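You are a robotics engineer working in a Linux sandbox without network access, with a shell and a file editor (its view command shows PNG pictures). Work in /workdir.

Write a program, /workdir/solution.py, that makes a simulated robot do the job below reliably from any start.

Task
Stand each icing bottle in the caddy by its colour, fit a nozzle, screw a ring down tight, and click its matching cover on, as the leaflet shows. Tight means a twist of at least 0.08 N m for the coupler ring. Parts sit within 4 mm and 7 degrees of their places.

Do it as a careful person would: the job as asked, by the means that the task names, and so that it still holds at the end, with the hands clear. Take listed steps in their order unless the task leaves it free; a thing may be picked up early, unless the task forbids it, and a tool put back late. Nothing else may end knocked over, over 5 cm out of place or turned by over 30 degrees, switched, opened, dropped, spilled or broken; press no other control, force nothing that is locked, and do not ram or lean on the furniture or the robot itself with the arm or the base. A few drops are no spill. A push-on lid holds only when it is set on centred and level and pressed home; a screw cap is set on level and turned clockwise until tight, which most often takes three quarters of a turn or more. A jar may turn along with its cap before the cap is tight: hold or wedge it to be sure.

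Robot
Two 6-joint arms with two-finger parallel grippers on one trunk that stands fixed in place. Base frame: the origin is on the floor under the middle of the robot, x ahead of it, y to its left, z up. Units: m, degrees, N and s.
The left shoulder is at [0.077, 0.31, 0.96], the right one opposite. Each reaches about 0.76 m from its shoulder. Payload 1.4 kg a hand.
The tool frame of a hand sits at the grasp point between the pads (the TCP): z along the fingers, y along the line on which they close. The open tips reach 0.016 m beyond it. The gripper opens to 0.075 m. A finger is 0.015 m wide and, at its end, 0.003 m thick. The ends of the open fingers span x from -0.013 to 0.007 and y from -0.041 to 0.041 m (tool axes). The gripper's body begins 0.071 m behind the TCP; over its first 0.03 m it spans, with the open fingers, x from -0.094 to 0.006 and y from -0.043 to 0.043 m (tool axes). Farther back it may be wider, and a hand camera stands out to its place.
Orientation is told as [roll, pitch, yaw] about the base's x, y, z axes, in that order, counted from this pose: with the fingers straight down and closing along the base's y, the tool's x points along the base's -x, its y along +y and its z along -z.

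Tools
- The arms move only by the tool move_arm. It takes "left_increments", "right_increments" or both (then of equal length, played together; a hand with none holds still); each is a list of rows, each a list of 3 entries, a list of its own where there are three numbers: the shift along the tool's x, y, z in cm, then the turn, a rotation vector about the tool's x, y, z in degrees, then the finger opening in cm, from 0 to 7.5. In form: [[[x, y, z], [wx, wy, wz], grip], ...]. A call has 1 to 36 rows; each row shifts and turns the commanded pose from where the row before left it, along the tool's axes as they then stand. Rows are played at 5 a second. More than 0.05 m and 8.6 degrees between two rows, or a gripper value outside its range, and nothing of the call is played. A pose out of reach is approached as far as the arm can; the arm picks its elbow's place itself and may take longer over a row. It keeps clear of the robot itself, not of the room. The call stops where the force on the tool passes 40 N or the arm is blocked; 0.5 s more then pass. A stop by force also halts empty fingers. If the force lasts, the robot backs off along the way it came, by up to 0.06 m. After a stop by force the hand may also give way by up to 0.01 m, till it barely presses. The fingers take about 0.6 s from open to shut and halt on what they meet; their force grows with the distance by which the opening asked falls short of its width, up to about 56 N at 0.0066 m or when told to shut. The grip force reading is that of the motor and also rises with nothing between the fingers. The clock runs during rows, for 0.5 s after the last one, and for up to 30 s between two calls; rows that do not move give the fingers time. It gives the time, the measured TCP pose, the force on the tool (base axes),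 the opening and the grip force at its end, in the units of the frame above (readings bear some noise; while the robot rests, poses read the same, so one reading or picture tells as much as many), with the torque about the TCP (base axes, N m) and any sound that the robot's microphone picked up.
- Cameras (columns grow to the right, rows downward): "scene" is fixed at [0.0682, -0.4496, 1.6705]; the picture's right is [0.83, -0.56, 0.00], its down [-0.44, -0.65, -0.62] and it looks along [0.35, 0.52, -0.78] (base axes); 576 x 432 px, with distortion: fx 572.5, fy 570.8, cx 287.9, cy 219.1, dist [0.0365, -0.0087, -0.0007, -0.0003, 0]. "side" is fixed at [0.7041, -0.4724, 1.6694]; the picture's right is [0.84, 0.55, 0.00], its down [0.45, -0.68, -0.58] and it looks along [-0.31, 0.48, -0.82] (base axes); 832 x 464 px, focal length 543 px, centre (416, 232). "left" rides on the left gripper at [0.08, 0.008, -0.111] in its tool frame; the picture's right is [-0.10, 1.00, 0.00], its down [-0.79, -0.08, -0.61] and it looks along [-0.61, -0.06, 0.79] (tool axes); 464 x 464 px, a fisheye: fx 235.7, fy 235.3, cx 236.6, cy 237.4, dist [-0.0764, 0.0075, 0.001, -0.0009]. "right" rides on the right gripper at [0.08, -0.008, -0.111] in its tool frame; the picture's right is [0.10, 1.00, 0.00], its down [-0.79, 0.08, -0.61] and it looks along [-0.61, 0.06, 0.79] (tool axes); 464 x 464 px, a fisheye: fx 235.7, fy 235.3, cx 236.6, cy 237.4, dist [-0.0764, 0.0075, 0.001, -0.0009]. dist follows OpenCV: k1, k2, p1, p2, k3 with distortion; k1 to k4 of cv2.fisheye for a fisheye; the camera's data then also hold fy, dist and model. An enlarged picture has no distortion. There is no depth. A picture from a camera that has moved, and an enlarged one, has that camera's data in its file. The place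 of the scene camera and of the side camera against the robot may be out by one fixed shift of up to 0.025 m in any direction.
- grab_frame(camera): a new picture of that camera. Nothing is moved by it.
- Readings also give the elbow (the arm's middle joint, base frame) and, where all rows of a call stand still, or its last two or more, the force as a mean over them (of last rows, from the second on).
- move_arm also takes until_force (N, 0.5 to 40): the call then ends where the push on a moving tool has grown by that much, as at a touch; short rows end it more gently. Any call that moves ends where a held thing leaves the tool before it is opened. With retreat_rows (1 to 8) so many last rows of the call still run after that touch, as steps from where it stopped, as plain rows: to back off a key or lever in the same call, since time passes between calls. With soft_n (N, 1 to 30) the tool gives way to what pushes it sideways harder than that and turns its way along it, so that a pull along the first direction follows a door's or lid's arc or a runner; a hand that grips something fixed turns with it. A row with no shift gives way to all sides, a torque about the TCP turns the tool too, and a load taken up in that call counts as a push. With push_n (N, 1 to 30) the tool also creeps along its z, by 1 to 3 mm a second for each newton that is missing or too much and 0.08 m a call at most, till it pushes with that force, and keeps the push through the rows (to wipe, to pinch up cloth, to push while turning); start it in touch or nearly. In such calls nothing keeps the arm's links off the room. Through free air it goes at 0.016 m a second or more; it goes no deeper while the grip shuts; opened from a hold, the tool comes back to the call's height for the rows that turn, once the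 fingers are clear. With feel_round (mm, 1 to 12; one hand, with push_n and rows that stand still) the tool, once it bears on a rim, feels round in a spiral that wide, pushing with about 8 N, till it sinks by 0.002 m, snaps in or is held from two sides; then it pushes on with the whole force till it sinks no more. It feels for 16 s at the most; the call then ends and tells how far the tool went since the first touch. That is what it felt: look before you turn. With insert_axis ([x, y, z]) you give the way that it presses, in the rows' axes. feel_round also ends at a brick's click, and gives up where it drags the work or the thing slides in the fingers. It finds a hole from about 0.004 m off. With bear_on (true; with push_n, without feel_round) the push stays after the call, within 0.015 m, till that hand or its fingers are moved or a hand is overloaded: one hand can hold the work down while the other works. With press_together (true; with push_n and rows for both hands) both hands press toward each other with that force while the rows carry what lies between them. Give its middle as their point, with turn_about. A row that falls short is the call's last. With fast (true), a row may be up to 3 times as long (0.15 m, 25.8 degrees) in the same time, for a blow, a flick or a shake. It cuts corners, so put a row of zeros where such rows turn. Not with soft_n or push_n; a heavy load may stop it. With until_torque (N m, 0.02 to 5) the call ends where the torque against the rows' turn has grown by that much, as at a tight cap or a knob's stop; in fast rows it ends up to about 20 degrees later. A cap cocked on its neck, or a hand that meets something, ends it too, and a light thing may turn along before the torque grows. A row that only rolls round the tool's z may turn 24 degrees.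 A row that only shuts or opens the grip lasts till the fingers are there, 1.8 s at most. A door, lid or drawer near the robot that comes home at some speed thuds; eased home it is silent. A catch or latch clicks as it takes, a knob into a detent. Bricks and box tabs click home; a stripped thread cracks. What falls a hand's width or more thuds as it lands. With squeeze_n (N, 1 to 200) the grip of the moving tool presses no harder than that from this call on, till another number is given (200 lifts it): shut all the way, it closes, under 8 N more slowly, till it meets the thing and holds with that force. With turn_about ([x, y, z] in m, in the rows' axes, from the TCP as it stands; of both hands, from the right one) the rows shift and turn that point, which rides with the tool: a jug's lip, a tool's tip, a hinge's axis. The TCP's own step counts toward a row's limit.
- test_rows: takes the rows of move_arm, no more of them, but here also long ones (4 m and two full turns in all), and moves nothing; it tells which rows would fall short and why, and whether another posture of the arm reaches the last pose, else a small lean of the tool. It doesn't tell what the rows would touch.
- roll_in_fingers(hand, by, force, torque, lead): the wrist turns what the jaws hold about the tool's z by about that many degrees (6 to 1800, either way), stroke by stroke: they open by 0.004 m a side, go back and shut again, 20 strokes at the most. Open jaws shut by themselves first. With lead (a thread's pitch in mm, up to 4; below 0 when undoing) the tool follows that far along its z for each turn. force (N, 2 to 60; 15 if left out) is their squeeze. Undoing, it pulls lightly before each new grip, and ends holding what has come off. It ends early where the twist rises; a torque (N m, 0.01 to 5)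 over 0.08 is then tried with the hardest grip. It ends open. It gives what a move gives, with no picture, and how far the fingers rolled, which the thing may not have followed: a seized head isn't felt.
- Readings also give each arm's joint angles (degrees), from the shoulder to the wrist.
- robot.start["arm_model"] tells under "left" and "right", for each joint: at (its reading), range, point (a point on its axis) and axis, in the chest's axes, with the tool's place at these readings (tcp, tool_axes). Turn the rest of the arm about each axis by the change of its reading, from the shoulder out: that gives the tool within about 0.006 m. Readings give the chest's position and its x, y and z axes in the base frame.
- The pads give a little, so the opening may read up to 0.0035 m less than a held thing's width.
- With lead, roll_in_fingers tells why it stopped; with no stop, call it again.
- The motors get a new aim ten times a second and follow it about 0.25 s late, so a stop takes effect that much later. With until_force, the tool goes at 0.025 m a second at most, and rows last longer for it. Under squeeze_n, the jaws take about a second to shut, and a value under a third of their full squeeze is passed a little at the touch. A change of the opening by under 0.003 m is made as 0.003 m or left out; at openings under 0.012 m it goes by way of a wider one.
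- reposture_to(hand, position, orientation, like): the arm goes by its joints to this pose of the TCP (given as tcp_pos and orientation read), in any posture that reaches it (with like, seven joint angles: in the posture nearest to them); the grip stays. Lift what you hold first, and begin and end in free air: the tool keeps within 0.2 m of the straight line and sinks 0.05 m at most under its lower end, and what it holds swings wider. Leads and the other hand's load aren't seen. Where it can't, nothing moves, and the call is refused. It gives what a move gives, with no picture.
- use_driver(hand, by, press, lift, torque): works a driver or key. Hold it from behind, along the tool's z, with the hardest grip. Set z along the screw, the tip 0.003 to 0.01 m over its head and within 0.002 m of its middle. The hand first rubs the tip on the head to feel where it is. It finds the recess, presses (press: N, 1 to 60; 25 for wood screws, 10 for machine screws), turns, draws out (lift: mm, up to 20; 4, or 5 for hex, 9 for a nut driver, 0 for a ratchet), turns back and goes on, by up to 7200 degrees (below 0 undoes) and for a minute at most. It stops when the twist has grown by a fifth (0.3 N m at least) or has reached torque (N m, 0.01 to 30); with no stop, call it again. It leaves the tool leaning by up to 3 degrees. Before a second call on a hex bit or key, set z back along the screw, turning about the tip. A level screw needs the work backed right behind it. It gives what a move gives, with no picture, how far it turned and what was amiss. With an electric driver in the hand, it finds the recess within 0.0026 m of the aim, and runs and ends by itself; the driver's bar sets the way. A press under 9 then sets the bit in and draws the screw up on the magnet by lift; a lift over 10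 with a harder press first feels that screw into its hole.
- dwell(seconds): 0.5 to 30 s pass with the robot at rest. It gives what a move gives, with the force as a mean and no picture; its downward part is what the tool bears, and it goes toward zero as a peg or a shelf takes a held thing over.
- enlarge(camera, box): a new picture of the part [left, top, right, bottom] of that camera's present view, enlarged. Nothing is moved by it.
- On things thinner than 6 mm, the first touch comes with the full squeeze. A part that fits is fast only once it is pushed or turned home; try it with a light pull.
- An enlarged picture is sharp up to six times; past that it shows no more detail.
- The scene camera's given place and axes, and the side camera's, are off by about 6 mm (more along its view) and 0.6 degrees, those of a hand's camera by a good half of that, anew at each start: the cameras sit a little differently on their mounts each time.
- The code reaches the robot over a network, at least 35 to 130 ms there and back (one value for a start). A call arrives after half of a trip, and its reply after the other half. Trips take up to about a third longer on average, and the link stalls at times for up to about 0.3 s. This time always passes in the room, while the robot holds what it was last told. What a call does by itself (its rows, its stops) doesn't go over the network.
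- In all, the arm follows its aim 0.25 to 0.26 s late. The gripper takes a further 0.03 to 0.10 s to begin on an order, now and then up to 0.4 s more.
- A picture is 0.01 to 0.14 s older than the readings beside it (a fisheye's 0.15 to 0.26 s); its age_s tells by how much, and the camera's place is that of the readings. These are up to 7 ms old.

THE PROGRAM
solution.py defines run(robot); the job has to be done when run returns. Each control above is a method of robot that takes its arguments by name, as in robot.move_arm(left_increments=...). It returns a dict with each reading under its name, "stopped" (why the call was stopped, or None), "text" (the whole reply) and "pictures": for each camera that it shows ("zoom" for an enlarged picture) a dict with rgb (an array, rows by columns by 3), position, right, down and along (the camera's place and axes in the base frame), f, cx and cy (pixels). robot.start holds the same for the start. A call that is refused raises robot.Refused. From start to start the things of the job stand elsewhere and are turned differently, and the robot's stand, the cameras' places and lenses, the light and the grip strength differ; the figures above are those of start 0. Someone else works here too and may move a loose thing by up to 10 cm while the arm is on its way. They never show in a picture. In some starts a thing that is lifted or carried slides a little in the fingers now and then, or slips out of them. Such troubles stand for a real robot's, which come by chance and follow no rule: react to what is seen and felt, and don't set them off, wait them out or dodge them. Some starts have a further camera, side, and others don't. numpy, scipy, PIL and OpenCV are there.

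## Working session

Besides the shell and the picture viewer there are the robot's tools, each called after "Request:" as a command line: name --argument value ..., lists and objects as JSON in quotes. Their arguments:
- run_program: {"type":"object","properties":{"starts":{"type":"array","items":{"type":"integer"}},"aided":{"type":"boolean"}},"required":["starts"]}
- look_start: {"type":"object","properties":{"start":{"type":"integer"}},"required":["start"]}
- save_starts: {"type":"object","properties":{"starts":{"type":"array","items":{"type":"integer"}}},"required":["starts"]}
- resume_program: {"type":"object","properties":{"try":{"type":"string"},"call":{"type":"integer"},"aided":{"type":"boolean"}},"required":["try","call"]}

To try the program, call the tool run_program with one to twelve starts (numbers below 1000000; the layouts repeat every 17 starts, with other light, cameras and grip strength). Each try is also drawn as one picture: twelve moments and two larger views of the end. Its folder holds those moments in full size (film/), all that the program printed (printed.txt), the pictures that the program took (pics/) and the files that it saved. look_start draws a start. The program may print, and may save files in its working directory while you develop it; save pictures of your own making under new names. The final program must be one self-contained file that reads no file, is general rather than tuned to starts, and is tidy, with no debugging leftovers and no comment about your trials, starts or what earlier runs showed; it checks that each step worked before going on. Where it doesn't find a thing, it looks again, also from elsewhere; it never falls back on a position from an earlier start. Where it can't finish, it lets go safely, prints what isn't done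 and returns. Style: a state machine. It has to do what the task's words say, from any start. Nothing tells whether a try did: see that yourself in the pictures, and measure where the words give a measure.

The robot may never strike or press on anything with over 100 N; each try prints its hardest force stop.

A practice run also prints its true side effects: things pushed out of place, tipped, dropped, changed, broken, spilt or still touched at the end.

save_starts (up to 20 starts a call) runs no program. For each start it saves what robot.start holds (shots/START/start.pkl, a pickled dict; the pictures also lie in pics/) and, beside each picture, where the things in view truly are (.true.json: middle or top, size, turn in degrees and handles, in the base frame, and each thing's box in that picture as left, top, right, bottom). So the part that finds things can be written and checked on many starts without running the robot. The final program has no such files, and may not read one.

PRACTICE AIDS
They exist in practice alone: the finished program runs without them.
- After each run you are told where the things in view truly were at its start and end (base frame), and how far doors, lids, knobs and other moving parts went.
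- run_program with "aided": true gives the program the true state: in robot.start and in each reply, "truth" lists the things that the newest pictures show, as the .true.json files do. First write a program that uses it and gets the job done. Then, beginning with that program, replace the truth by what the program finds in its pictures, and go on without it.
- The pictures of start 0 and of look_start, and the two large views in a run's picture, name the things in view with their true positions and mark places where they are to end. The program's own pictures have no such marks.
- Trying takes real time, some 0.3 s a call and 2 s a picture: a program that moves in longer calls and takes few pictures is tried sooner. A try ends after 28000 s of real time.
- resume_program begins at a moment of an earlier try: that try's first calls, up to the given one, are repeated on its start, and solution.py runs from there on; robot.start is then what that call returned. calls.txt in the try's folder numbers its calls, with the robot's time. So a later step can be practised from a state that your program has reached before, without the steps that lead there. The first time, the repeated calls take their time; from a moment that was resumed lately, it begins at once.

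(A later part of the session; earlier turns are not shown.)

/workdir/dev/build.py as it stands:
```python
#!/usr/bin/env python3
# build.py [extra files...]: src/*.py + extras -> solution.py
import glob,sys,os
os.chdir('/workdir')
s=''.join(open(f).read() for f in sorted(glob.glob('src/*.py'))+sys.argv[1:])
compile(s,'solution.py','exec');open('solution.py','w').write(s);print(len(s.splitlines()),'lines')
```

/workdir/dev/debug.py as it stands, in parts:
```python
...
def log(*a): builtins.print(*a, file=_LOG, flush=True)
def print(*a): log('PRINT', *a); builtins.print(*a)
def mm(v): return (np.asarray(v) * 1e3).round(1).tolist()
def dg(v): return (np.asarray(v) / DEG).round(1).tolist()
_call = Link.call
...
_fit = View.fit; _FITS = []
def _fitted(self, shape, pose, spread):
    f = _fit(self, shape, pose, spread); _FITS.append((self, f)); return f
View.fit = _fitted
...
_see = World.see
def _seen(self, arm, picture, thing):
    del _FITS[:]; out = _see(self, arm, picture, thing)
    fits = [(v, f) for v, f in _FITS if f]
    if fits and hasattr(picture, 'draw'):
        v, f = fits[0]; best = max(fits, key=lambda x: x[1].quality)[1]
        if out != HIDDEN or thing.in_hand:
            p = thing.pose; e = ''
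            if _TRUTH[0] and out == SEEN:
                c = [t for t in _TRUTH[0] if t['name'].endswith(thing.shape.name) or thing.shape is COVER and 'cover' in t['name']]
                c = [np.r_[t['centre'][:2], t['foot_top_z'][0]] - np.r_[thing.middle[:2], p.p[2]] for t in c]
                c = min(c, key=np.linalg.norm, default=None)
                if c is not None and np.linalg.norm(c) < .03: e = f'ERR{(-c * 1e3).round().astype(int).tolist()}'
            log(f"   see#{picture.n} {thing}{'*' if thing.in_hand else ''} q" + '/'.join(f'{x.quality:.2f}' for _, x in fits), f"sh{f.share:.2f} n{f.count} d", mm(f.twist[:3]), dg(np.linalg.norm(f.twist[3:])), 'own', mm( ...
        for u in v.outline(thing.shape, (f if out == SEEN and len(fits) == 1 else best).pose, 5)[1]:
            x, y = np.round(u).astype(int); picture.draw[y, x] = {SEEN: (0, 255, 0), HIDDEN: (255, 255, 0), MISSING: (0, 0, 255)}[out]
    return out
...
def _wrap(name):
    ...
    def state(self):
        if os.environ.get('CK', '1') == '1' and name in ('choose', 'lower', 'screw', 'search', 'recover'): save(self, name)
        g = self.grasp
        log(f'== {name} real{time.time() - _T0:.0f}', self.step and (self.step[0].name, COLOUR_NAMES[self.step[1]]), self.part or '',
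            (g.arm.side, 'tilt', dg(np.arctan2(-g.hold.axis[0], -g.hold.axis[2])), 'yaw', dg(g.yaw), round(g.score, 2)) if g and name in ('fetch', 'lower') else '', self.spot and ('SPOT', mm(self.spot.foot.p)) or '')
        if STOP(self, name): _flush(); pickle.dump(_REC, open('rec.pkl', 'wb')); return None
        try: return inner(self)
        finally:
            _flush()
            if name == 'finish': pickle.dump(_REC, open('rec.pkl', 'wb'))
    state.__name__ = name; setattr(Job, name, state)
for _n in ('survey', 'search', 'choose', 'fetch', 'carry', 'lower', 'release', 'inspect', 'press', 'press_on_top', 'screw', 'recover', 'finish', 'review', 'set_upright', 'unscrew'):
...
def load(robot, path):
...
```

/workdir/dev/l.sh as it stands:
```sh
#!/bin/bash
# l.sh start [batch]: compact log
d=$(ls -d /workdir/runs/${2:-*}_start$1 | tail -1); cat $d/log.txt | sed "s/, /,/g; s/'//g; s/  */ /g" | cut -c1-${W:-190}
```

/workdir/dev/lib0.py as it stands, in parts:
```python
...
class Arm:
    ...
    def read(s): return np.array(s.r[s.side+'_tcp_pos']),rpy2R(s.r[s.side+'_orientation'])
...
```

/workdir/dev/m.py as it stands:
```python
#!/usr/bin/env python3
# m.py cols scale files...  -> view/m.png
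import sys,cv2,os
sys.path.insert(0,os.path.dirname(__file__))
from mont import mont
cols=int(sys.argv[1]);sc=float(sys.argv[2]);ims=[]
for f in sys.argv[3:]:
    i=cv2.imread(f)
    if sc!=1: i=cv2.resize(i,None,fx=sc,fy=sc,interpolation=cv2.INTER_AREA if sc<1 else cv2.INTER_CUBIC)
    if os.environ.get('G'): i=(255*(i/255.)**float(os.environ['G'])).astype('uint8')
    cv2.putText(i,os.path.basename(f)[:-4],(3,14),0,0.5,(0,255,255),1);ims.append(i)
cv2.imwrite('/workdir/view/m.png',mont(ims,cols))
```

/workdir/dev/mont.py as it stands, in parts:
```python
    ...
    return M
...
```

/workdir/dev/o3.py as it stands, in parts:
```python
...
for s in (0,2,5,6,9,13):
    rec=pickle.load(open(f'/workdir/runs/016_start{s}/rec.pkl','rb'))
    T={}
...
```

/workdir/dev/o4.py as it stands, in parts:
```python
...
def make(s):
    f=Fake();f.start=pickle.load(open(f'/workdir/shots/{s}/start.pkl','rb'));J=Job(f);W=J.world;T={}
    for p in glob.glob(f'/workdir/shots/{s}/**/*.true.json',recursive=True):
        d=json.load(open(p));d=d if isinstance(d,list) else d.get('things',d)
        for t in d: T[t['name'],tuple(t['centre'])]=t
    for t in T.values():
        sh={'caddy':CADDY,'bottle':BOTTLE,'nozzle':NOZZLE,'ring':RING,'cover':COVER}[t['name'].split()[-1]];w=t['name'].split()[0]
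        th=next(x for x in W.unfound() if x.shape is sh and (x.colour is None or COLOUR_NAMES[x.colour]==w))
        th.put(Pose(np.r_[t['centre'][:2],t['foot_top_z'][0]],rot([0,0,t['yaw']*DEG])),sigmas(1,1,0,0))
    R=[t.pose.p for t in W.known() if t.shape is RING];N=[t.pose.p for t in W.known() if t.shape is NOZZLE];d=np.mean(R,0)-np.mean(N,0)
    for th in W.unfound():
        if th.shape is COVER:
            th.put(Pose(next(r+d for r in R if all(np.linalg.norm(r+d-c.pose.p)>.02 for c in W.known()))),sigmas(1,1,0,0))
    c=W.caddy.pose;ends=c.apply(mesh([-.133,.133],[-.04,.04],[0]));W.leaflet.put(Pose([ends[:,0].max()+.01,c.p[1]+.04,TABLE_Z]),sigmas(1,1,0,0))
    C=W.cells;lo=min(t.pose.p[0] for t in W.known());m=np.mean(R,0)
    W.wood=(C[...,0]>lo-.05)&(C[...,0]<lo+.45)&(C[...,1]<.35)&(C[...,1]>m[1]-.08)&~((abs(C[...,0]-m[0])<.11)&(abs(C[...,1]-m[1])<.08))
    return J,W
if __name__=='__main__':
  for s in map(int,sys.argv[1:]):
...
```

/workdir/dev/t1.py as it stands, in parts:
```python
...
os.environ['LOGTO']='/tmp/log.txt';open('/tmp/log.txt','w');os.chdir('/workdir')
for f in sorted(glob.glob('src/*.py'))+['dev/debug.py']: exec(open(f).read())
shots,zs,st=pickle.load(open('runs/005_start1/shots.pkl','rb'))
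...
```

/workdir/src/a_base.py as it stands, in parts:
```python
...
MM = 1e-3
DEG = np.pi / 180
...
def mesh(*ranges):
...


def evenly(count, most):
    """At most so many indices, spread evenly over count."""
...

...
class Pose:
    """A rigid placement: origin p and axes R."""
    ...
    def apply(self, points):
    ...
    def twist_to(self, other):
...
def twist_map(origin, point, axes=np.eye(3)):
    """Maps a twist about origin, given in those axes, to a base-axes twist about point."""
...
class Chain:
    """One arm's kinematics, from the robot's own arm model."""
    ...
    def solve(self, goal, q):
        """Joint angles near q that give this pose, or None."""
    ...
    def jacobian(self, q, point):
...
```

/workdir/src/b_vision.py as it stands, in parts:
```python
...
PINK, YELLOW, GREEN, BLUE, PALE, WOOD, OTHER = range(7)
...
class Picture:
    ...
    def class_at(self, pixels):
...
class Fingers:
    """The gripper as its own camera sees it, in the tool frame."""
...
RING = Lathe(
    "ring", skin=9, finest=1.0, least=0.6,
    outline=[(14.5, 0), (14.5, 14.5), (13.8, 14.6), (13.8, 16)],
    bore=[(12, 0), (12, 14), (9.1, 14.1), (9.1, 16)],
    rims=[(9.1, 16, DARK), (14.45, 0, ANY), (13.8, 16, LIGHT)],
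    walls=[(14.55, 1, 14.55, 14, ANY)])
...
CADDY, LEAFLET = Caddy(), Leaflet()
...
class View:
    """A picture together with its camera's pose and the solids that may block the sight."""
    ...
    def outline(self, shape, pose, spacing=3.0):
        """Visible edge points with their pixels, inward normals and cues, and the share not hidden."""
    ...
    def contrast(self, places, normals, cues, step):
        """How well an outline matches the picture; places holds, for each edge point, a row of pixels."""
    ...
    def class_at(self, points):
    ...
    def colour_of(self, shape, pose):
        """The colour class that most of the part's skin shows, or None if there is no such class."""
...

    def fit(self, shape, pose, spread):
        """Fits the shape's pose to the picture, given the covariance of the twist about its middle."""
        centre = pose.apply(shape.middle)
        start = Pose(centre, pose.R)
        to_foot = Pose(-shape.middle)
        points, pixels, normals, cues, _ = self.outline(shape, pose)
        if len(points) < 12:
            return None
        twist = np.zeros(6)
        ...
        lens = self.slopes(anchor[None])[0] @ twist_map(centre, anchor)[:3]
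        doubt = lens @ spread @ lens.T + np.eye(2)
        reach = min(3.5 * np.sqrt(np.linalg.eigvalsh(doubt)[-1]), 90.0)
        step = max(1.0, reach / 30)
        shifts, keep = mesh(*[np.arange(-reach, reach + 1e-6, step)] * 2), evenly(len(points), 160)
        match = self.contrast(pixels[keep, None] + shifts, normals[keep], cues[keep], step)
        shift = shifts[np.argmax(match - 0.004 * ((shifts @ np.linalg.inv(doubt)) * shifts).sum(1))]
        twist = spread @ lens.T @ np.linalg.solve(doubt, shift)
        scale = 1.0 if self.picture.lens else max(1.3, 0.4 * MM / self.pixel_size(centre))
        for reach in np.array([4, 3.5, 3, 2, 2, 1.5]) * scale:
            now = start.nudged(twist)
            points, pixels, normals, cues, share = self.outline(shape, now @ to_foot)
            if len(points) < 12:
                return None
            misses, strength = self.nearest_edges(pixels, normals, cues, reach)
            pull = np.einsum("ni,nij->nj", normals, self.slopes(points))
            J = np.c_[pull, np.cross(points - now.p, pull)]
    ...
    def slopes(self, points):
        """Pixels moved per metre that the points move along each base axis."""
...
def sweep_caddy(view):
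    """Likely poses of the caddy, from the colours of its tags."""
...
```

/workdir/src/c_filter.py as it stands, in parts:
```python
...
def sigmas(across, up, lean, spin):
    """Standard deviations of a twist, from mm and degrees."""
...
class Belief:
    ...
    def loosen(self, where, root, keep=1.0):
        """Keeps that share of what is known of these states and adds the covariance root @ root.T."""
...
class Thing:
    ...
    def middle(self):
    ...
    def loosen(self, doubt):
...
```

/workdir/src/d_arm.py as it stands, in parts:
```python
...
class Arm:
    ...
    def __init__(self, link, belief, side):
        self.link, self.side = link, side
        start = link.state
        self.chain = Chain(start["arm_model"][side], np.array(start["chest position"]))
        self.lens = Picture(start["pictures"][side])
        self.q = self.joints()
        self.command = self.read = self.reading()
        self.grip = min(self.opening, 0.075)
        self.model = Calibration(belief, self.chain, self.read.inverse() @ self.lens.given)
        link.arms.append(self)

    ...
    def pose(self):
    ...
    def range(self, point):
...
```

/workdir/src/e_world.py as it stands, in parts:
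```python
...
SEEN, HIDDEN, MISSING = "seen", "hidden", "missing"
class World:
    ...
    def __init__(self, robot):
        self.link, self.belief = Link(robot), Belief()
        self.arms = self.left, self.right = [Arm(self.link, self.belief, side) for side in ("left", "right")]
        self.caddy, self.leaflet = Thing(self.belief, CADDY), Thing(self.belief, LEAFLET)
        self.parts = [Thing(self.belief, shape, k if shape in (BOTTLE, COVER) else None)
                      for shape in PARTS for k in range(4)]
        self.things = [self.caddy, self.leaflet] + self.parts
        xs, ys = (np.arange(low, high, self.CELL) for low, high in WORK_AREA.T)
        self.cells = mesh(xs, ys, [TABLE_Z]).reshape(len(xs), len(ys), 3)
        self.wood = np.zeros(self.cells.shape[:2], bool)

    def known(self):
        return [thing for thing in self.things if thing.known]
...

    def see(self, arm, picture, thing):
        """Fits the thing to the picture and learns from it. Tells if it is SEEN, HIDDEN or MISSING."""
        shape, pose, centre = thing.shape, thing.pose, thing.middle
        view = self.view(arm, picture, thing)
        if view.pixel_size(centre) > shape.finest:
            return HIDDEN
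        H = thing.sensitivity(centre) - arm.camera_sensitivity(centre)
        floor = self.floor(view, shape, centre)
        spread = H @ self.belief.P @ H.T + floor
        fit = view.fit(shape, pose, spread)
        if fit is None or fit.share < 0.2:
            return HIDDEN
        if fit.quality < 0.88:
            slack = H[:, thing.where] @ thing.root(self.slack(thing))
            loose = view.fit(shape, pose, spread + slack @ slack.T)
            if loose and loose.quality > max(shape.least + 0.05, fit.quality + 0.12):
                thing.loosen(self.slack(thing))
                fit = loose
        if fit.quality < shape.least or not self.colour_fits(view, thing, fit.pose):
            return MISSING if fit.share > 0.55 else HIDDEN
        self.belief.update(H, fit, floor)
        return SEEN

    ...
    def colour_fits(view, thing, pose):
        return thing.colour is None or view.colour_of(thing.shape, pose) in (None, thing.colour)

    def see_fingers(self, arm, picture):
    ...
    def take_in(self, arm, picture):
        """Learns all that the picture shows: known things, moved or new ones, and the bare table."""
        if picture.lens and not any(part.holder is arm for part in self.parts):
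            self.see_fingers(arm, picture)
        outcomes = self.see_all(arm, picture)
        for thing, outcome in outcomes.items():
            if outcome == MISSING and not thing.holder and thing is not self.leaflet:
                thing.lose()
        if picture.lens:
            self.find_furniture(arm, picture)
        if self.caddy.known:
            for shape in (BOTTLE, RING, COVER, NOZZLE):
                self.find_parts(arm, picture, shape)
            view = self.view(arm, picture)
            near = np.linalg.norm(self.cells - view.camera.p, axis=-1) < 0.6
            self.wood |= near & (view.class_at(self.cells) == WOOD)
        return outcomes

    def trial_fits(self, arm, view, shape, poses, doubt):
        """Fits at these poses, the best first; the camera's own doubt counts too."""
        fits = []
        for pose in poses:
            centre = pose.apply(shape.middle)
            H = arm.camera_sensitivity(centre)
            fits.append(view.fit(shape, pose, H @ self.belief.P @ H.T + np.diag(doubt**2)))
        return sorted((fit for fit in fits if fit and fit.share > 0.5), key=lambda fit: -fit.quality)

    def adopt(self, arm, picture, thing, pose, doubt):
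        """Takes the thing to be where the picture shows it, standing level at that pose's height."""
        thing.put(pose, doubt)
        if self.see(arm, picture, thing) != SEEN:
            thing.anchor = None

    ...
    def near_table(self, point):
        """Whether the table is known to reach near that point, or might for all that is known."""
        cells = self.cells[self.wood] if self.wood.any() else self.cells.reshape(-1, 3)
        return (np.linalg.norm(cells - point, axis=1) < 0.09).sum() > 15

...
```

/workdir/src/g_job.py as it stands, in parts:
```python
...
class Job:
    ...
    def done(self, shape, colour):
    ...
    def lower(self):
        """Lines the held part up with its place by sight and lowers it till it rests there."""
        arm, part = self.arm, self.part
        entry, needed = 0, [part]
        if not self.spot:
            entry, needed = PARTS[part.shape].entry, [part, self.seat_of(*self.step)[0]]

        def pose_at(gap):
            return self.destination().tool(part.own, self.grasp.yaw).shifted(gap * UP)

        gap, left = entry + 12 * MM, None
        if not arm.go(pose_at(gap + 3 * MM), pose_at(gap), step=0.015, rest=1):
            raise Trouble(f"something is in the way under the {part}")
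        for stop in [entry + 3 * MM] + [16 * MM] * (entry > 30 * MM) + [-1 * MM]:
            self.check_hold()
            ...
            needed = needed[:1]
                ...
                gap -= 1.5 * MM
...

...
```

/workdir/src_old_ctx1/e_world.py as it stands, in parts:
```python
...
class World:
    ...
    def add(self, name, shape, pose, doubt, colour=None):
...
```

View /workdir/view/m.png

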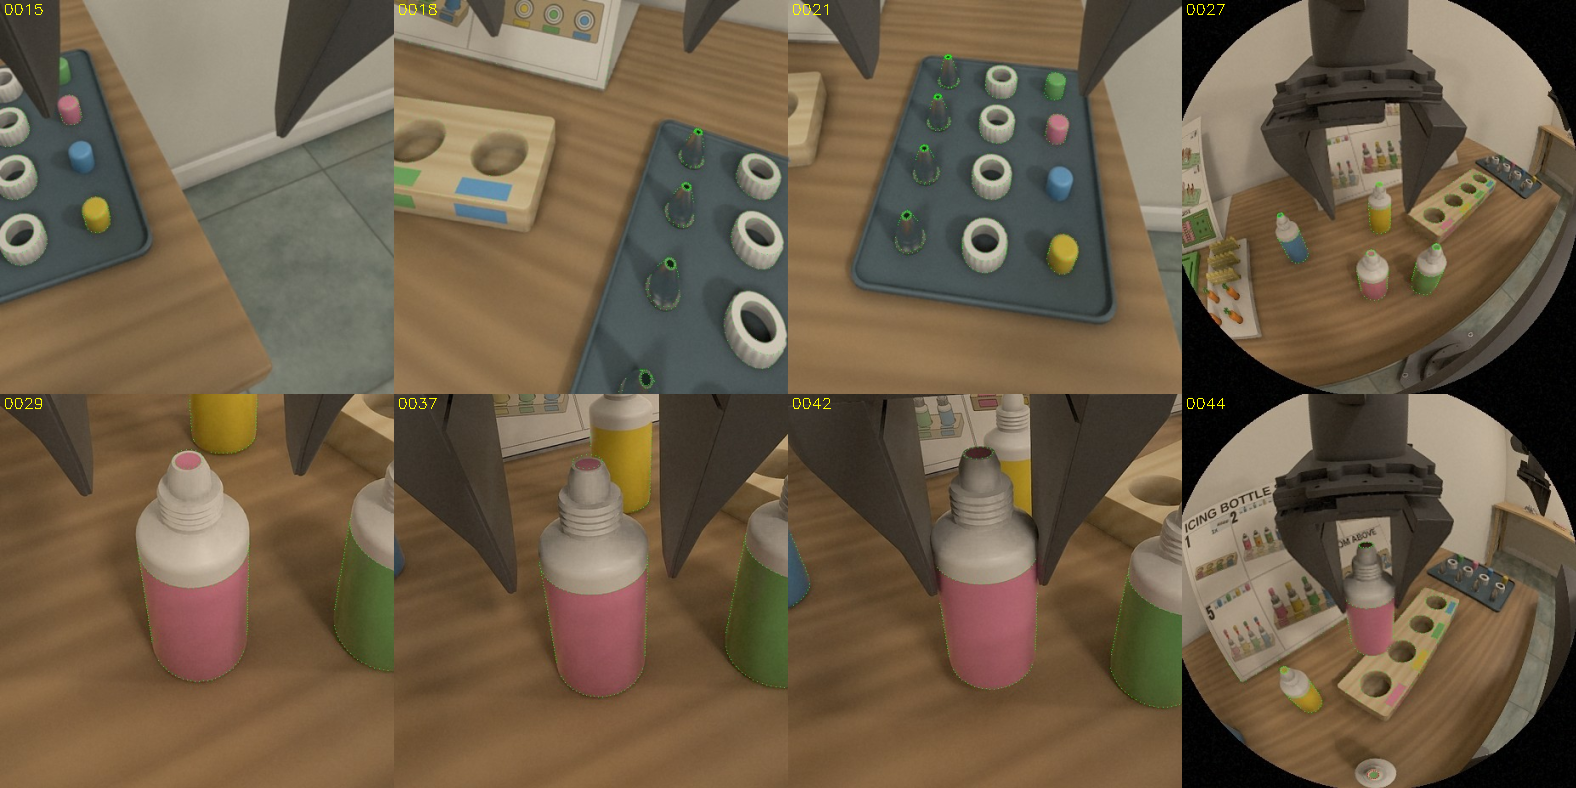

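```bash
cd /workdir; cat > dev/r.py <<'E'
def sub(f,*pairs):
    p='/workdir/src/'+f if not f.startswith(('dev','/')) else f;s=open(p).read()
    for a,b in zip(pairs[::2],pairs[1::2]):
        assert s.count(a)==1,(s.count(a),a[:70]);s=s.replace(a,b)
    open(p,'w').write(s)
def cut(f,start,end,new):
    p='/workdir/src/'+f if not f.startswith(('dev','/')) else f;s=open(p).read();assert s.count(start)==1,(s.count(start),start)
    a=s.index(start);b=s.index(end,a+1) if end else len(s);open(p,'w').write(s[:a]+new+s[b:])
E
python3 - <<'E'
import sys;sys.path.insert(0,'dev');from r import *
cut('b_vision.py','    def fit(self, shape, pose, spread):','        scale = 1.0 if','''    def rough_twist(self, shape, pose, spread):
        """The likeliest twist that slides the shape's outline onto its best match in the picture."""
        points, pixels, normals, cues, _ = self.outline(shape, pose)
        if len(points) < 12:
            return np.zeros(6)
        anchor = points.mean(0)
        lens = self.slopes(anchor[None])[0] @ twist_map(pose.apply(shape.middle), anchor)[:3]
        doubt = lens @ spread @ lens.T + np.eye(2)
        reach = min(3.5 * np.sqrt(np.linalg.eigvalsh(doubt)[-1]), 90.0)
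        step = max(1.0, reach / 30)
        shifts, keep = mesh(*[np.arange(-reach, reach + 1e-6, step)] * 2), evenly(len(points), 160)
        match = self.contrast(pixels[keep, None] + shifts, normals[keep], cues[keep], step)
        shift = shifts[np.argmax(match - 0.004 * ((shifts @ np.linalg.inv(doubt)) * shifts).sum(1))]
        return spread @ lens.T @ np.linalg.solve(doubt, shift)

    def fit(self, shape, pose, spread, guess=None):
        """Fits the shape's pose to the picture, given the covariance of the twist about its middle."""
        centre = pose.apply(shape.middle)
        start, to_foot = Pose(centre, pose.R), Pose(-shape.middle)
        twist = start.twist_to(guess @ Pose(shape.middle)) if guess else self.rough_twist(shape, pose, spread)
''')
sub('e_world.py','def see(self, arm, picture, thing):','def see(self, arm, picture, thing, guess=None):',
'''        fit = view.fit(shape, pose, spread)
''','''        fit = view.fit(shape, pose, spread, guess)
''','if fit.quality < 0.88:','if fit.quality < 0.88 and not guess:',
'''        return thing.colour is None or view.colour_of(thing.shape, pose) in (None, thing.colour)''',
'''        return thing.colour is None or view.colour_of(thing.shape, pose) not in set(range(4)) - {thing.colour}''',
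'''        if self.see(arm, picture, thing) != SEEN:
            thing.anchor = None''','''        if self.see(arm, picture, thing, guess=pose) != SEEN:
            thing.anchor = None''',
'''            self.see_fingers(arm, picture)
        outcomes''','''            self.see_fingers(arm, picture)
        if not self.oriented(arm, picture):
            return
        outcomes''','''(view.class_at(self.cells) == WOOD)
        return outcomes
''','''(view.class_at(self.cells) == WOOD)

    def oriented(self, arm, picture):
        """Whether the arm's camera is placed well enough to follow things; the caddy gives its first bearings."""
        if arm not in self.placed and picture.lens:
            view = View(picture, arm.camera, [(Fingers(arm.opening), arm.pose)])
            for fit in self.trial_fits(arm, view, CADDY, sweep_caddy(view), sigmas(4, 1, 0.5, 3))[:1]:
                if fit.quality > CADDY.least + 0.15:
                    if self.caddy.known:
                        self.caddy.loosen(sigmas(1, 0, 0, 0.2))
                        self.see(arm, picture, self.caddy, guess=fit.pose)
                    self.placed.add(arm)
        return arm in self.placed
''','''        self.wood = np.zeros(self.cells.shape[:2], bool)
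''','''        self.wood = np.zeros(self.cells.shape[:2], bool)
        self.placed = set()
''','axis=1) < 0.09).sum() > 15','axis=1) < 0.12).sum() > 15')
sub('g_job.py','[16 * MM] * (entry > 30 * MM)','[16 * MM] * int(entry > 30 * MM)')
sub('dev/debug.py','def _fitted(self, shape, pose, spread):\n    f = _fit(self, shape, pose, spread)','def _fitted(self, *a):\n    f = _fit(self, *a)',
'def _seen(self, arm, picture, thing):\n    del _FITS[:]; out = _see(self, arm, picture, thing)','def _seen(self, arm, picture, thing, **k):\n    del _FITS[:]; out = _see(self, arm, picture, thing, **k)',
'''        try: return inner(self)
''','''        try: return inner(self)
        except Trouble: raise
        except Exception:
            import traceback; log('CRASH', traceback.format_exc()); builtins.print('CRASH'); return None
''','round(g.score, 2)','round(float(g.score), 2)','def print(*a): log(\'PRINT\', *a); builtins.print(*a)','def print(*a):\n    log(\'PRINT\', *a)\n    if a[0].startswith((\'All\', \'Not\')): builtins.print(*a)')
E
cat > dev/stop.py <<'E'
def STOP(job, name): return job.troubles > 4 or (name == 'fetch' and job.step[0] is RING and job.done(RING, 0) + job.done(RING, 1) + job.done(RING, 2) + job.done(RING, 3) >= 1)
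E
python3 dev/build.py dev/debug.py dev/stop.py
```

```text
1975 lines
```

Request:
run_program --starts '[13,6]' --aided true

```text
start 13: the program ran to its end; ended at 455 s after 378 calls; force stops 0; side effects: ib ring is still touched; picture: runs/018_start13/film.png
truly, at the start (base frame, m): bottle caddy middle [0.401, -0.05, 0.754], turned -79.0 degrees; pink icing bottle middle [0.318, 0.203, 0.787], turned -137.0 degrees; piping nozzle middle [0.33, -0.274, 0.76], turned -94.0 degrees; yellow icing bottle middle [0.43, 0.133, 0.787], turned -124.0 degrees; piping nozzle middle [0.381, -0.278, 0.76], turned -94.0 degrees; green icing bottle middle [0.288, 0.135, 0.787], turned -162.0 degrees; piping nozzle middle [0.432, -0.282, 0.76], turned -94.0 degrees; blue icing bottle middle [0.432, 0.292, 0.787], turned 21.0 degrees; piping nozzle middle [0.483, -0.285, 0.76], turned -94.0 degrees; coupler ring middle [0.327, -0.324, 0.752], turned -94.0 degrees; pink nozzle cover middle [0.425, -0.381, 0.754], turned -94.0 degrees; coupler ring middle [0.378, -0.328, 0.752], turned -94.0 degrees; yellow nozzle cover middle [0.323, -0.374, 0.754], turned -94.0 degrees; coupler ring middle [0.428, -0.332, 0.752], turned -94.0 degrees; green nozzle cover middle [0.476, -0.385, 0.754], turned -94.0 degrees; coupler ring middle [0.479, -0.335, 0.752], turned -94.0 degrees
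truly, at the end (base frame, m): bottle caddy middle [0.401, -0.049, 0.754], turned -79.0 degrees; pink icing bottle middle [0.381, 0.049, 0.795], turned -155.0 degrees; piping nozzle middle [0.42, -0.146, 0.848], turned -81.0 degrees; yellow icing bottle middle [0.393, -0.016, 0.795], turned -143.0 degrees; piping nozzle middle [0.405, -0.081, 0.848], turned -70.0 degrees; green icing bottle middle [0.405, -0.081, 0.795], turned -174.0 degrees; piping nozzle middle [0.393, -0.016, 0.848], turned -63.0 degrees; blue icing bottle middle [0.42, -0.146, 0.795], turned -29.0 degrees; piping nozzle middle [0.38, 0.048, 0.848], turned -54.0 degrees; coupler ring middle [0.327, -0.324, 0.752], turned -94.0 degrees; pink nozzle cover middle [0.425, -0.381, 0.754], turned -94.0 degrees; coupler ring middle [0.378, -0.328, 0.752], turned -94.0 degrees; yellow nozzle cover middle [0.323, -0.374, 0.754], turned -94.0 degrees; coupler ring middle [0.428, -0.332, 0.752], turned -94.0 degrees; green nozzle cover middle [0.476, -0.385, 0.754], turned -94.0 degrees; coupler ring middle [0.392, -0.015, 0.887], turned -27.0 degrees

start 6: the program ran to its end; ended at 454 s after 386 calls; force stops 0; side effects: ib nozzle is still touched; picture: runs/018_start6/film.png
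truly, at the start (base frame, m): bottle caddy middle [0.612, -0.049, 0.754], turned -85.0 degrees; pink icing bottle middle [0.445, 0.134, 0.787], turned -55.0 degrees; piping nozzle middle [0.413, -0.244, 0.76], turned -92.0 degrees; yellow icing bottle middle [0.515, 0.173, 0.787], turned 25.0 degrees; piping nozzle middle [0.464, -0.247, 0.76], turned -92.0 degrees; green icing bottle middle [0.419, -0.029, 0.787], turned -94.0 degrees; piping nozzle middle [0.515, -0.249, 0.76], turned -92.0 degrees; blue icing bottle middle [0.623, 0.228, 0.787], turned -109.0 degrees; piping nozzle middle [0.566, -0.251, 0.76], turned -92.0 degrees; coupler ring middle [0.411, -0.294, 0.752], turned -92.0 degrees; pink nozzle cover middle [0.511, -0.348, 0.754], turned -92.0 degrees; coupler ring middle [0.462, -0.296, 0.752], turned -92.0 degrees; yellow nozzle cover middle [0.409, -0.344, 0.754], turned -92.0 degrees; coupler ring middle [0.513, -0.299, 0.752], turned -92.0 degrees; green nozzle cover middle [0.562, -0.351, 0.754], turned -92.0 degrees; coupler ring middle [0.564, -0.301, 0.752], turned -92.0 degrees
truly, at the end (base frame, m): bottle caddy middle [0.611, -0.049, 0.754], turned -85.0 degrees; pink icing bottle middle [0.604, 0.05, 0.795], turned -58.0 degrees; piping nozzle middle [0.413, -0.244, 0.76], turned -92.0 degrees; yellow icing bottle middle [0.608, -0.017, 0.795], turned 6.0 degrees; piping nozzle middle [0.631, -0.145, 0.863], turned -86.0 degrees; green icing bottle middle [0.615, -0.081, 0.795], turned -110.0 degrees; piping nozzle middle [0.614, -0.081, 0.848], turned -80.0 degrees; blue icing bottle middle [0.62, -0.149, 0.795], turned -166.0 degrees; piping nozzle middle [0.604, 0.05, 0.848], turned -21.0 degrees; coupler ring middle [0.411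, -0.294, 0.752], turned -92.0 degrees; pink nozzle cover middle [0.511, -0.348, 0.754], turned -92.0 degrees; coupler ring middle [0.462, -0.296, 0.752], turned -92.0 degrees; yellow nozzle cover middle [0.409, -0.344, 0.754], turned -92.0 degrees; coupler ring middle [0.513, -0.299, 0.752], turned -92.0 degrees; green nozzle cover middle [0.562, -0.351, 0.754], turned -92.0 degrees; coupler ring middle [0.564, -0.301, 0.752], turned -92.0 degrees
```

```bash
cd /workdir; cat > dev/s.sh <<'E'
#!/bin/bash
# s.sh batch : troubles with the call numbers
for d in /workdir/runs/$1_start*; do echo "## $(basename $d) $(grep -E '^#' $d/log.txt | tail -1 | cut -d' ' -f1,2) $(grep '^==' $d/log.txt | tail -1 | cut -d' ' -f3) searches $(grep -c '== search' $d/log.txt) miss $(grep -c MISSING $d/log.txt)"; awk '/^#/{n=$1} /^==/{s=$0} /PRINT|CRASH/{sub(/PRINT/,"");print "  ",n,$0}' $d/log.txt | cut -c1-${W:-150}; done
E
chmod +x dev/s.sh; dev/s.sh 018; dev/l.sh 13 | grep -E 'MISS' | cut -c1-150; dev/l.sh 6 | grep MISS | cut -c1-150
```

```text
## 018_start13 #377 t454.7 real533 searches 4 miss 11
   #329  lower: the ring is not seen where it should be
   #334  lower: the ring is not seen where it should be
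   #339  lower: the ring is not seen where it should be
   #344  lower: the ring is not seen where it should be
   #377  lower: the ring is not seen where it should be
## 018_start6 #385 t453.5 real524 searches 3 miss 5
   #250  lower: the nozzle is held up 8 mm over its place
   #286  carry: things have moved where the nozzle is to go
   #333  lower: the nozzle is held up 7 mm over its place
   #381  lower: the nozzle is held up 6 mm over its place
   #385  lower: the nozzle is not seen where it should be
 see#8 pink bottle q0.52/0.33 sh0.63 n29 d [-0.4,1.3,-0.5] 0.1 own [319.9,203.4,740.1] lean 0.0 MISSING
 see#60 green bottle q0.81/0.79 sh1.00 n72 d [0.1,-0.2,-0.4] 0.3 own [286.2,133.1,740.3] lean 0.1 MISSING
 see#330 ring* q0.56/0.56 sh0.75 n177 d [-0.2,-0.2,0.3] 0.2 own [1.7,0.1,19.6] lean 0.5 MISSING
 see#335 ring* q0.56/0.56 sh0.75 n177 d [0.1,0.2,0.0] 0.7 own [2.2,0.1,19.0] lean 0.7 MISSING
 see#338 nozzle q0.41/0.51 sh0.97 n71 d [0.5,0.8,-0.9] 0.5 own [1.5,-1.8,85.0] lean 0.2 MISSING
 see#340 ring* q0.57/0.57 sh0.75 n175 d [0.0,0.2,0.0] 0.6 own [2.1,-0.0,19.1] lean 0.5 MISSING
 see#345 ring* q0.57/0.57 sh0.75 n175 d [0.1,0.4,-0.1] 0.6 own [2.2,-0.1,18.9] lean 0.2 MISSING
 see#348 ring* q0.56/0.57 sh0.72 n81 d [0.1,0.1,-0.1] 0.8 own [2.2,-0.1,18.9] lean 0.4 MISSING
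 see#376 ring* q0.58/0.56 sh0.72 n79 d [-0.1,-0.0,-0.1] 0.2 own [1.1,-0.0,19.0] lean 0.5 MISSING
 see#376 nozzle q0.42/0.51 sh0.99 n72 d [0.0,0.5,-0.0] 0.4 own [0.0,-0.7,85.2] lean 1.5 MISSING
 see#378 ring* q0.54/0.56 sh0.74 n172 d [-0.1,0.1,0.2] 0.1 own [1.1,-0.0,19.0] lean 0.2 MISSING
 see#128 pink bottle q0.57/0.61 sh0.68 n51 d [-0.3,-0.3,-0.1] 0.2 own [-98.9,1.3,8.5] lean 0.2 MISSING
 see#290 green bottle q0.54/0.58 sh0.68 n48 d [-0.2,-0.1,0.2] 0.0 own [33.7,0.5,8.5] lean 0.6 MISSING
 see#384 nozzle* q0.37/0.35 sh0.94 n84 d [2.2,0.9,-4.0] 3.2 own [8.4,-0.0,16.0] lean 4.9 MISSING
 see#384 yellow bottle q0.59/0.62 sh0.69 n54 d [-0.1,0.0,0.1] 0.0 own [-32.3,-0.2,8.7] lean 0.3 MISSING
 see#386 nozzle* q0.37/0.34 sh0.97 n147 d [-4.7,-1.9,-4.8] 13.6 own [8.4,-0.0,16.0] lean 0.1 MISSING
```

```bash
cd /workdir; dev/l.sh 6 | awk '/^#23[5-9] /{p=1} /^#251/{p=0} p' | grep -vE 'see.*(leaflet|caddy)' | cut -c1-150; ls runs/018_start6/dbg | tr '\n' ' ' | sed 's/.jpg//g' | cut -c270-420; python3 dev/m.py 4 0.85 runs/018_start13/dbg/{0326,0330,0335,0378}.jpg runs/018_start6/dbg/{0240,0244,0382,0386}.jpg 2>&1 | tail -1
```

```text
#236 t297.5 r n19 [612.0,53.1,913.7] F [-5.7,-3.2,-0.2] T [0.01,0.02,-0.05] o 16.6 7.1 lag [-1.4,0.4,2.1]
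 see#237 nozzle* q0.46/0.53 sh0.78 n69 d [0.3,0.3,-0.1] 0.3 own [6.8,-0.1,17.2] lean 4.3 ERR[2,-3,1] 
 see#237 pink bottle q0.85/0.83 sh0.67 n65 d [-0.6,-0.7,0.3] 0.2 own [-98.5,0.9,8.9] lean 0.2 ERR[8,2,0] 
 see#237 yellow bottle q0.88 sh0.68 n68 d [0.3,-0.7,0.0] 0.6 own [-32.8,-1.7,9.1] lean 0.5 ERR[7,2,1] 
 see#237 green bottle q0.70/0.79 sh0.24 n23 d [0.2,0.2,-0.1] 0.1 own [33.6,0.5,8.4] lean 0.8 ERR[9,3,0] 
== lower real319 (nozzle,pink) nozzle (right,tilt,42.2,yaw,32.5,1.48) 
#238 t299.7 r n6 [612.3,52.3,865.0] F [0.2,0.6,2.1] T [0.02,0.06,-0.01] o 16.6 6.6 lag [-1.1,-0.4,1.8]
 see#239 nozzle* q0.51/0.60 sh0.84 n124 d [-0.2,-0.2,0.0] 0.3 own [6.9,-0.2,17.1] lean 0.2 ERR[2,-2,0] 
 see#239 pink bottle q0.78/0.72 sh0.67 n138 d [-1.3,-1.7,0.6] 0.1 own [-98.4,0.7,8.9] lean 0.2 ERR[7,2,0] 
 see#239 yellow bottle q0.84/0.78 sh0.23 n51 d [1.0,-0.1,-0.9] 0.2 own [-32.7,-1.5,8.9] lean 0.4 ERR[7,2,0] 
#240 t301.2 r n1 [612.0,52.6,857.5] F [-8.7,-5.2,-1.1] T [0.06,-0.02,0.0] o 16.6 6.8 lag [-1.1,0.1,-2.7]
#241 t301.9 r n1 [612.4,52.7,855.9] F [11.2,6.8,-0.1] T [-0.04,0.11,0.04] o 16.6 6.4 lag [-0.8,0.2,-1.3]
#242 t302.7 r n1 [612.9,52.1,854.0] F [-0.1,1.7,-0.5] T [-0.02,0.06,-0.06] o 16.6 6.4 lag [-0.2,-0.4,-0.3]
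 see#243 nozzle* q0.53/0.56 sh0.84 n139 d [-0.1,-0.1,0.0] 0.3 own [7.0,-0.2,17.0] lean 0.6 ERR[2,-1,1] 
 see#243 pink bottle q0.88 sh0.55 n135 d [-0.7,-0.9,1.0] 0.2 own [-98.3,0.6,9.0] lean 0.2 ERR[7,2,0] 
#244 t303.9 r n1 [614.1,52.1,851.3] F [10.1,6.0,1.0] T [0.04,0.1,-0.01] o 16.6 6.6 lag [0.9,-0.2,-1.6]
#245 t304.6 r n1 [613.0,52.8,851.9] F [14.0,9.2,0.1] T [-0.02,0.08,0.03] o 16.6 6.7 lag [-0.2,0.5,-1.0]
#246 t305.4 r n1 [614.9,51.8,854.3] F [5.4,4.6,-1.3] T [0.0,0.01,-0.04] o 16.6 6.8 lag [1.7,-0.6,1.3]
#247 t306.2 r n1 [613.7,51.3,855.3] F [-11.5,-7.0,-0.8] T [0.03,-0.04,-0.03] o 16.6 6.8 lag [0.5,-1.1,2.3]
#248 t307.0 r n1 [613.9,51.8,852.4] F [-11.1,-6.5,-0.9] T [-0.01,-0.07,0.0] o 16.6 6.7 lag [0.8,-0.6,2.6]
#249 t307.8 r n1 [613.5,53.3,849.6] F [0.3,0.1,2.0] T [0.0,-0.02,0.05] o 16.6 5.8 lag [0.4,0.9,2.9]
#250 t308.5 r n1 [618.2,55.8,849.3] F [5.8,4.2,5.6] T [-0.1,0.09,-0.02] o 16.6 6.7 lag [4.9,3.3,5.5]
PRINT lower: the nozzle is held up 8 mm over its place
== recover real334 (nozzle,pink) nozzle 
 0223 0229 0235 0237 0239 0243 0253 0255 0259 0270 0272 0274 0280 0285 0287 0290 0292 0296 0304 0306 0308 0314 0319 0321 0323 0327 0336 0338 0342 0353 
```

```bash
cd /workdir; python3 dev/m.py 4 0.85 runs/018_start13/dbg/{0330,0378}.jpg runs/018_start6/dbg/{0229,0235,0239,0243,0255,0386}.jpg 2>&1 | tail -1; dev/l.sh 6 | awk '/^#22[0-9] /{p=1} /^#236/{p=0} p' | grep -vE 'see.*(leaflet|caddy|ring|cover)' | cut -c1-150 | tail -16;  dev/l.sh 6 | awk '/^#25[0-9] /{p=1} /^#266/{p=0} p' | grep -E '^#|\*|pink'| cut -c1-150
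```

```text
 see#223 nozzle q0.75/0.85 sh0.59 n159 d [0.8,1.2,-1.4] 0.6 own [523.5,-246.9,744.3] lean 0.4 ERR[8,2,0] 
 see#223 nozzle q0.77/0.77 sh1.00 n250 d [-0.5,0.6,0.3] 0.3 own [574.5,-248.7,744.7] lean 0.1 ERR[8,2,1] 
#224 t281.9 r n2 [553.2,-239.4,781.0] F [-0.3,0.3,1.8] T [-0.01,0.05,0.02] o 32.6 0.1 lag [-0.0,-0.2,0.5]
#225 t282.8 r n2 [556.2,-241.8,774.9] F [-6.8,-1.7,2.3] T [-0.01,0.07,-0.05] o 32.6 0.0 lag [-1.6,-0.5,-0.2]
#226 t283.8 r n2 [562.6,-243.5,770.5] F [-4.5,-0.3,2.0] T [-0.05,-0.01,-0.04] o 32.6 0.1 lag [0.3,-0.3,1.0]
#227 t284.7 r n2 [565.7,-244.8,764.9] F [-4.8,0.0,2.8] T [0.0,0.03,-0.03] o 32.6 0.1 lag [-1.1,0.5,1.0]
#228 t285.8 r n2 [571.7,-247.2,759.7] F [-3.5,-1.1,3.6] T [-0.02,0.06,-0.01] o 32.6 0.0 lag [0.3,0.2,1.2]
 see#229 nozzle q0.75/0.76 sh0.79 n214 d [-0.4,-1.3,-0.4] 0.4 own [523.5,-247.0,744.2] lean 0.3 ERR[8,2,0] 
 see#229 nozzle q0.74/0.75 sh1.00 n250 d [-0.2,-0.4,-0.6] 0.3 own [574.5,-249.0,744.3] lean 0.1 ERR[9,2,0] 
#230 t287.1 r n1 [574.2,-248.1,756.7] F [-7.2,-1.1,2.5] T [-0.01,-0.02,-0.04] o 32.6 0.1 lag [1.2,0.3,0.3]
#231 t287.9 r n1 [573.4,-248.9,753.6] F [-5.8,-0.9,2.8] T [-0.02,0.01,-0.01] o 32.6 0.0 lag [-1.0,0.1,-0.9]
#232 t288.6 r n1 [575.2,-249.3,754.3] F [1.0,-0.4,1.7] T [0.0,-0.01,-0.05] o 32.6 0.1 lag [0.7,-0.4,-0.2]
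#233 t291.3 r n2 {squeeze_n: 8} [575.1,-248.9,754.3] F [-0.8,0.0,-0.2] T [0.01,-0.05,-0.04] o 16.6 6.9 lag [0.2,0.3,-0.2]
#234 t292.6 r n4 [575.5,-248.9,773.0] F [-0.6,0.3,-3.0] T [0.02,-0.07,-0.01] o 16.6 6.8 lag [0.3,0.1,-3.2]
 see#235 nozzle* q0.59/0.63 sh0.87 n237 d [-2.2,0.8,1.1] 0.2 own [6.7,-0.1,17.2] lean 0.2 ERR[3,4,2] 
== carry real313 (nozzle,pink) nozzle 
#250 t308.5 r n1 [618.2,55.8,849.3] F [5.8,4.2,5.6] T [-0.1,0.09,-0.02] o 16.6 6.7 lag [4.9,3.3,5.5]
== recover real334 (nozzle,pink) nozzle 
#251 t309.5 r n2 [619.0,56.0,849.7] F [-11.7,-6.3,-0.7] T [0.03,-0.06,-0.02] o 16.6 6.8 lag [0.8,0.3,0.4]
== carry real336 (nozzle,pink) nozzle 
#252 t311.1 r n5 [613.9,52.4,906.7] F [2.2,1.9,-0.6] T [0.05,-0.07,0.03] o 16.6 7.1 lag [0.7,0.2,-5.4]
 see#253 nozzle* q0.51/0.57 sh0.75 n65 d [3.8,2.3,-0.0] 4.2 own [5.0,-0.2,19.3] lean 0.6 ERR[5,1,0] 
 see#253 pink bottle q0.85/0.82 sh0.68 n68 d [0.1,0.2,0.2] 0.2 own [-98.3,0.6,9.0] lean 0.3 ERR[7,2,0] 
== lower real339 (nozzle,pink) nozzle (right,tilt,42.9,yaw,32.5,1.82) 
#254 t313.3 r n5 [609.4,50.3,866.4] F [0.0,0.2,1.6] T [0.0,0.07,0.0] o 16.6 6.7 lag [-0.6,-0.2,2.6]
 see#255 nozzle* q0.66/0.65 sh0.74 n107 d [-0.5,-0.1,0.2] 0.7 own [5.0,-0.0,19.1] lean 0.2 ERR[4,1,-1] 
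 see#255 pink bottle q0.74/0.76 sh0.66 n136 d [-0.9,0.6,-0.2] 0.3 own [-98.3,0.6,9.0] lean 0.3 ERR[7,2,0] 
#256 t314.6 r n1 [609.6,51.0,861.7] F [-4.3,-3.7,0.1] T [0.0,0.04,0.06] o 16.6 6.0 lag [-0.4,0.4,1.2]
#257 t315.3 r n1 [609.8,50.4,858.5] F [0.2,0.5,1.4] T [-0.05,0.09,0.05] o 16.6 6.9 lag [-0.3,-0.3,1.0]
#258 t316.1 r n1 [609.8,50.3,851.6] F [7.6,4.2,0.7] T [0.0,0.11,0.0] o 16.6 7.8 lag [-0.3,-0.3,-3.0]
 see#259 nozzle* q0.65/0.57 sh0.74 n130 d [-0.4,-0.2,0.1] 0.3 own [5.2,-0.0,18.8] lean 0.6 ERR[4,2,1] 
 see#259 pink bottle q0.83/0.86 sh0.50 n132 d [-0.6,1.0,-0.2] 0.2 own [-98.4,0.6,9.0] lean 0.3 ERR[7,2,0] 
#260 t317.4 r n1 [610.7,51.2,852.1] F [9.5,6.0,0.1] T [-0.08,0.05,0.0] o 16.6 6.4 lag [0.4,0.2,-0.9]
#261 t318.2 r n1 [609.1,50.1,849.6] F [9.3,5.6,0.4] T [-0.05,0.02,-0.03] o 16.6 7.3 lag [-1.1,-0.8,-3.3]
#262 t318.9 r n1 [609.9,50.9,852.0] F [-5.0,-3.4,-1.4] T [0.01,-0.02,0.04] o 16.6 6.4 lag [-0.4,-0.0,-1.0]
#263 t319.7 r n1 [610.8,51.6,855.7] F [-7.5,-6.1,-1.0] T [-0.03,-0.01,-0.02] o 16.6 6.2 lag [0.5,0.7,2.7]
#264 t320.5 r n1 [610.4,50.0,852.4] F [0.3,0.9,1.6] T [-0.07,0.04,-0.01] o 16.6 6.5 lag [0.1,-1.0,2.5]
#265 t321.2 r n1 [610.5,49.8,848.2] F [0.4,-0.4,2.1] T [-0.05,0.04,0.05] o 16.6 6.9 lag [0.2,-1.2,1.4]
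```

View /workdir/view/m.png

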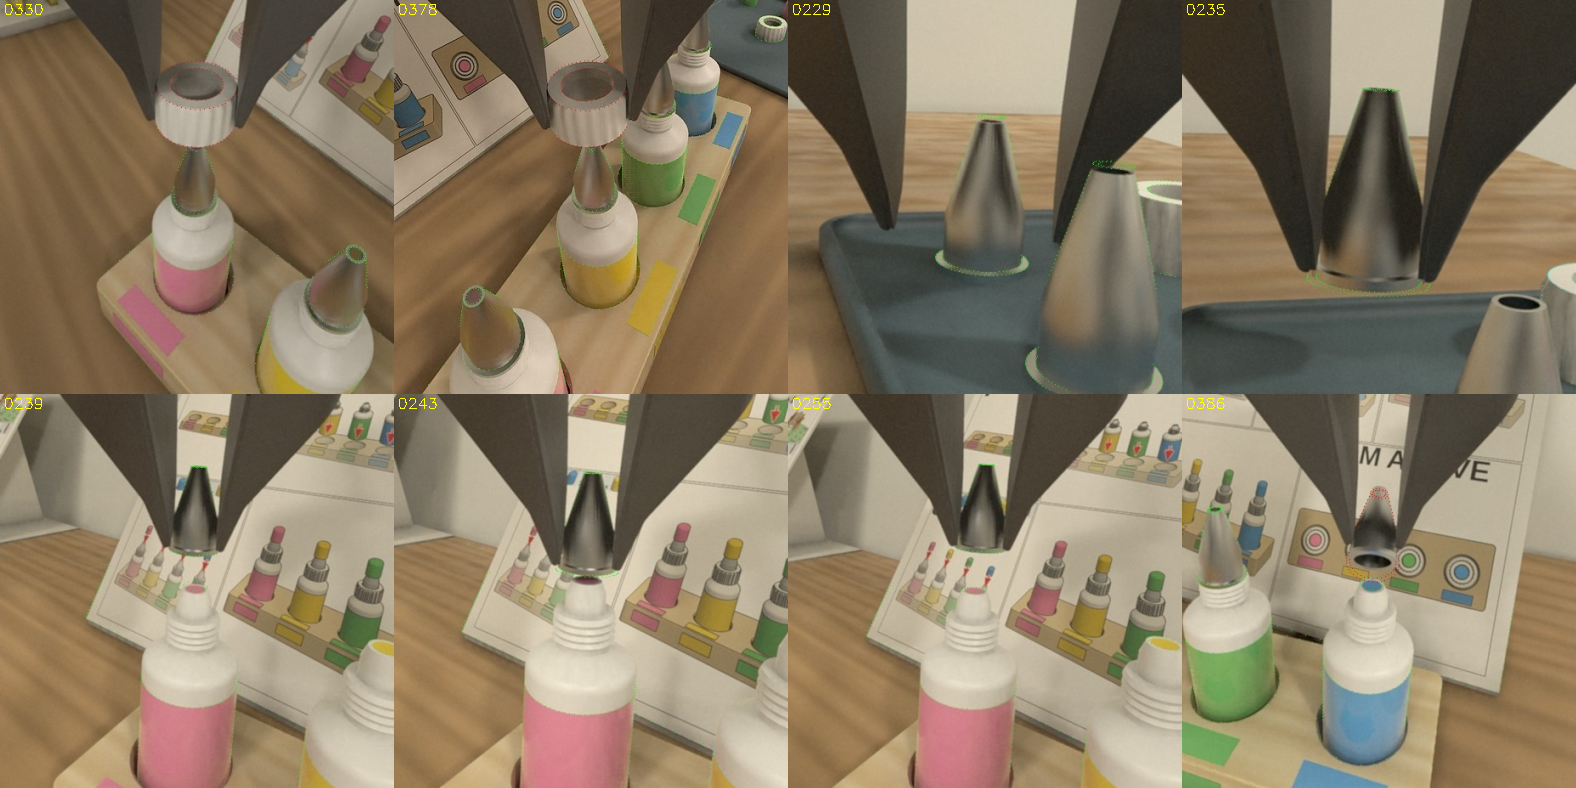

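```bash
cd /workdir; cat > dev/k1.py <<'E'
import sys,glob,pickle
exec(open('/workdir/src/a_base.py').read())
np.set_printoptions(precision=2,suppress=True,linewidth=200)
import matplotlib;matplotlib.use('Agg');import matplotlib.pyplot as plt
def data(d):
    s=int(d.split('start')[1])%17;st=pickle.load(open(f'/workdir/shots/{s}/start.pkl','rb'));ch={k:Chain(st['arm_model'][k],np.array(st['chest position'])) for k in('left','right')}
    out=[]
    for n,side,q,cp,cR,rp,rR,F,T in pickle.load(open(d+'/rec.pkl','rb')):
        c=ch[side];qr=c.solve(Pose(rp,rR),q);qc=c.solve(Pose(cp,cR),q)
        if qc is None or qr is None: continue
        out.append((n,side,qr,qc,c.jacobian(qr,rp).T@np.r_[F,T],q))
    return out
if __name__=='__main__':
  fig,ax=plt.subplots(4,6,figsize=(18,11))
  for r,d in enumerate(sys.argv[1:3]):
    D=data(d);dq=np.array([b[2]-a[2] for a,b in zip(D,D[1:]) if a[1]==b[1]]);tau=np.array([b[4] for a,b in zip(D,D[1:]) if a[1]==b[1]]);lag=np.array([b[2]-b[3] for a,b in zip(D,D[1:]) if a[1]==b[1]])
    for j in range(6):
        ax[2*r,j].plot(np.arcsinh(dq[:,j]/DEG/.2),tau[:,j],'.',ms=3);ax[2*r,j].set_title(f'J{j} tau vs asinh(dq/.2deg)');ax[2*r,j].grid()
        ax[2*r+1,j].plot(lag[:,j]/DEG,tau[:,j],'.',ms=3);ax[2*r+1,j].set_title('tau vs lag deg');ax[2*r+1,j].grid()
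  plt.tight_layout();plt.savefig('/workdir/view/m.png',dpi=80)
E
python3 dev/k1.py runs/018_start6 runs/018_start13
```

```text
Traceback (most recent call last):
  File "/workdir/dev/k1.py", line 4, in <module>
    import matplotlib;matplotlib.use('Agg');import matplotlib.pyplot as plt
    ^^^^^^^^^^^^^^^^^
ModuleNotFoundError: No module named 'matplotlib'
```

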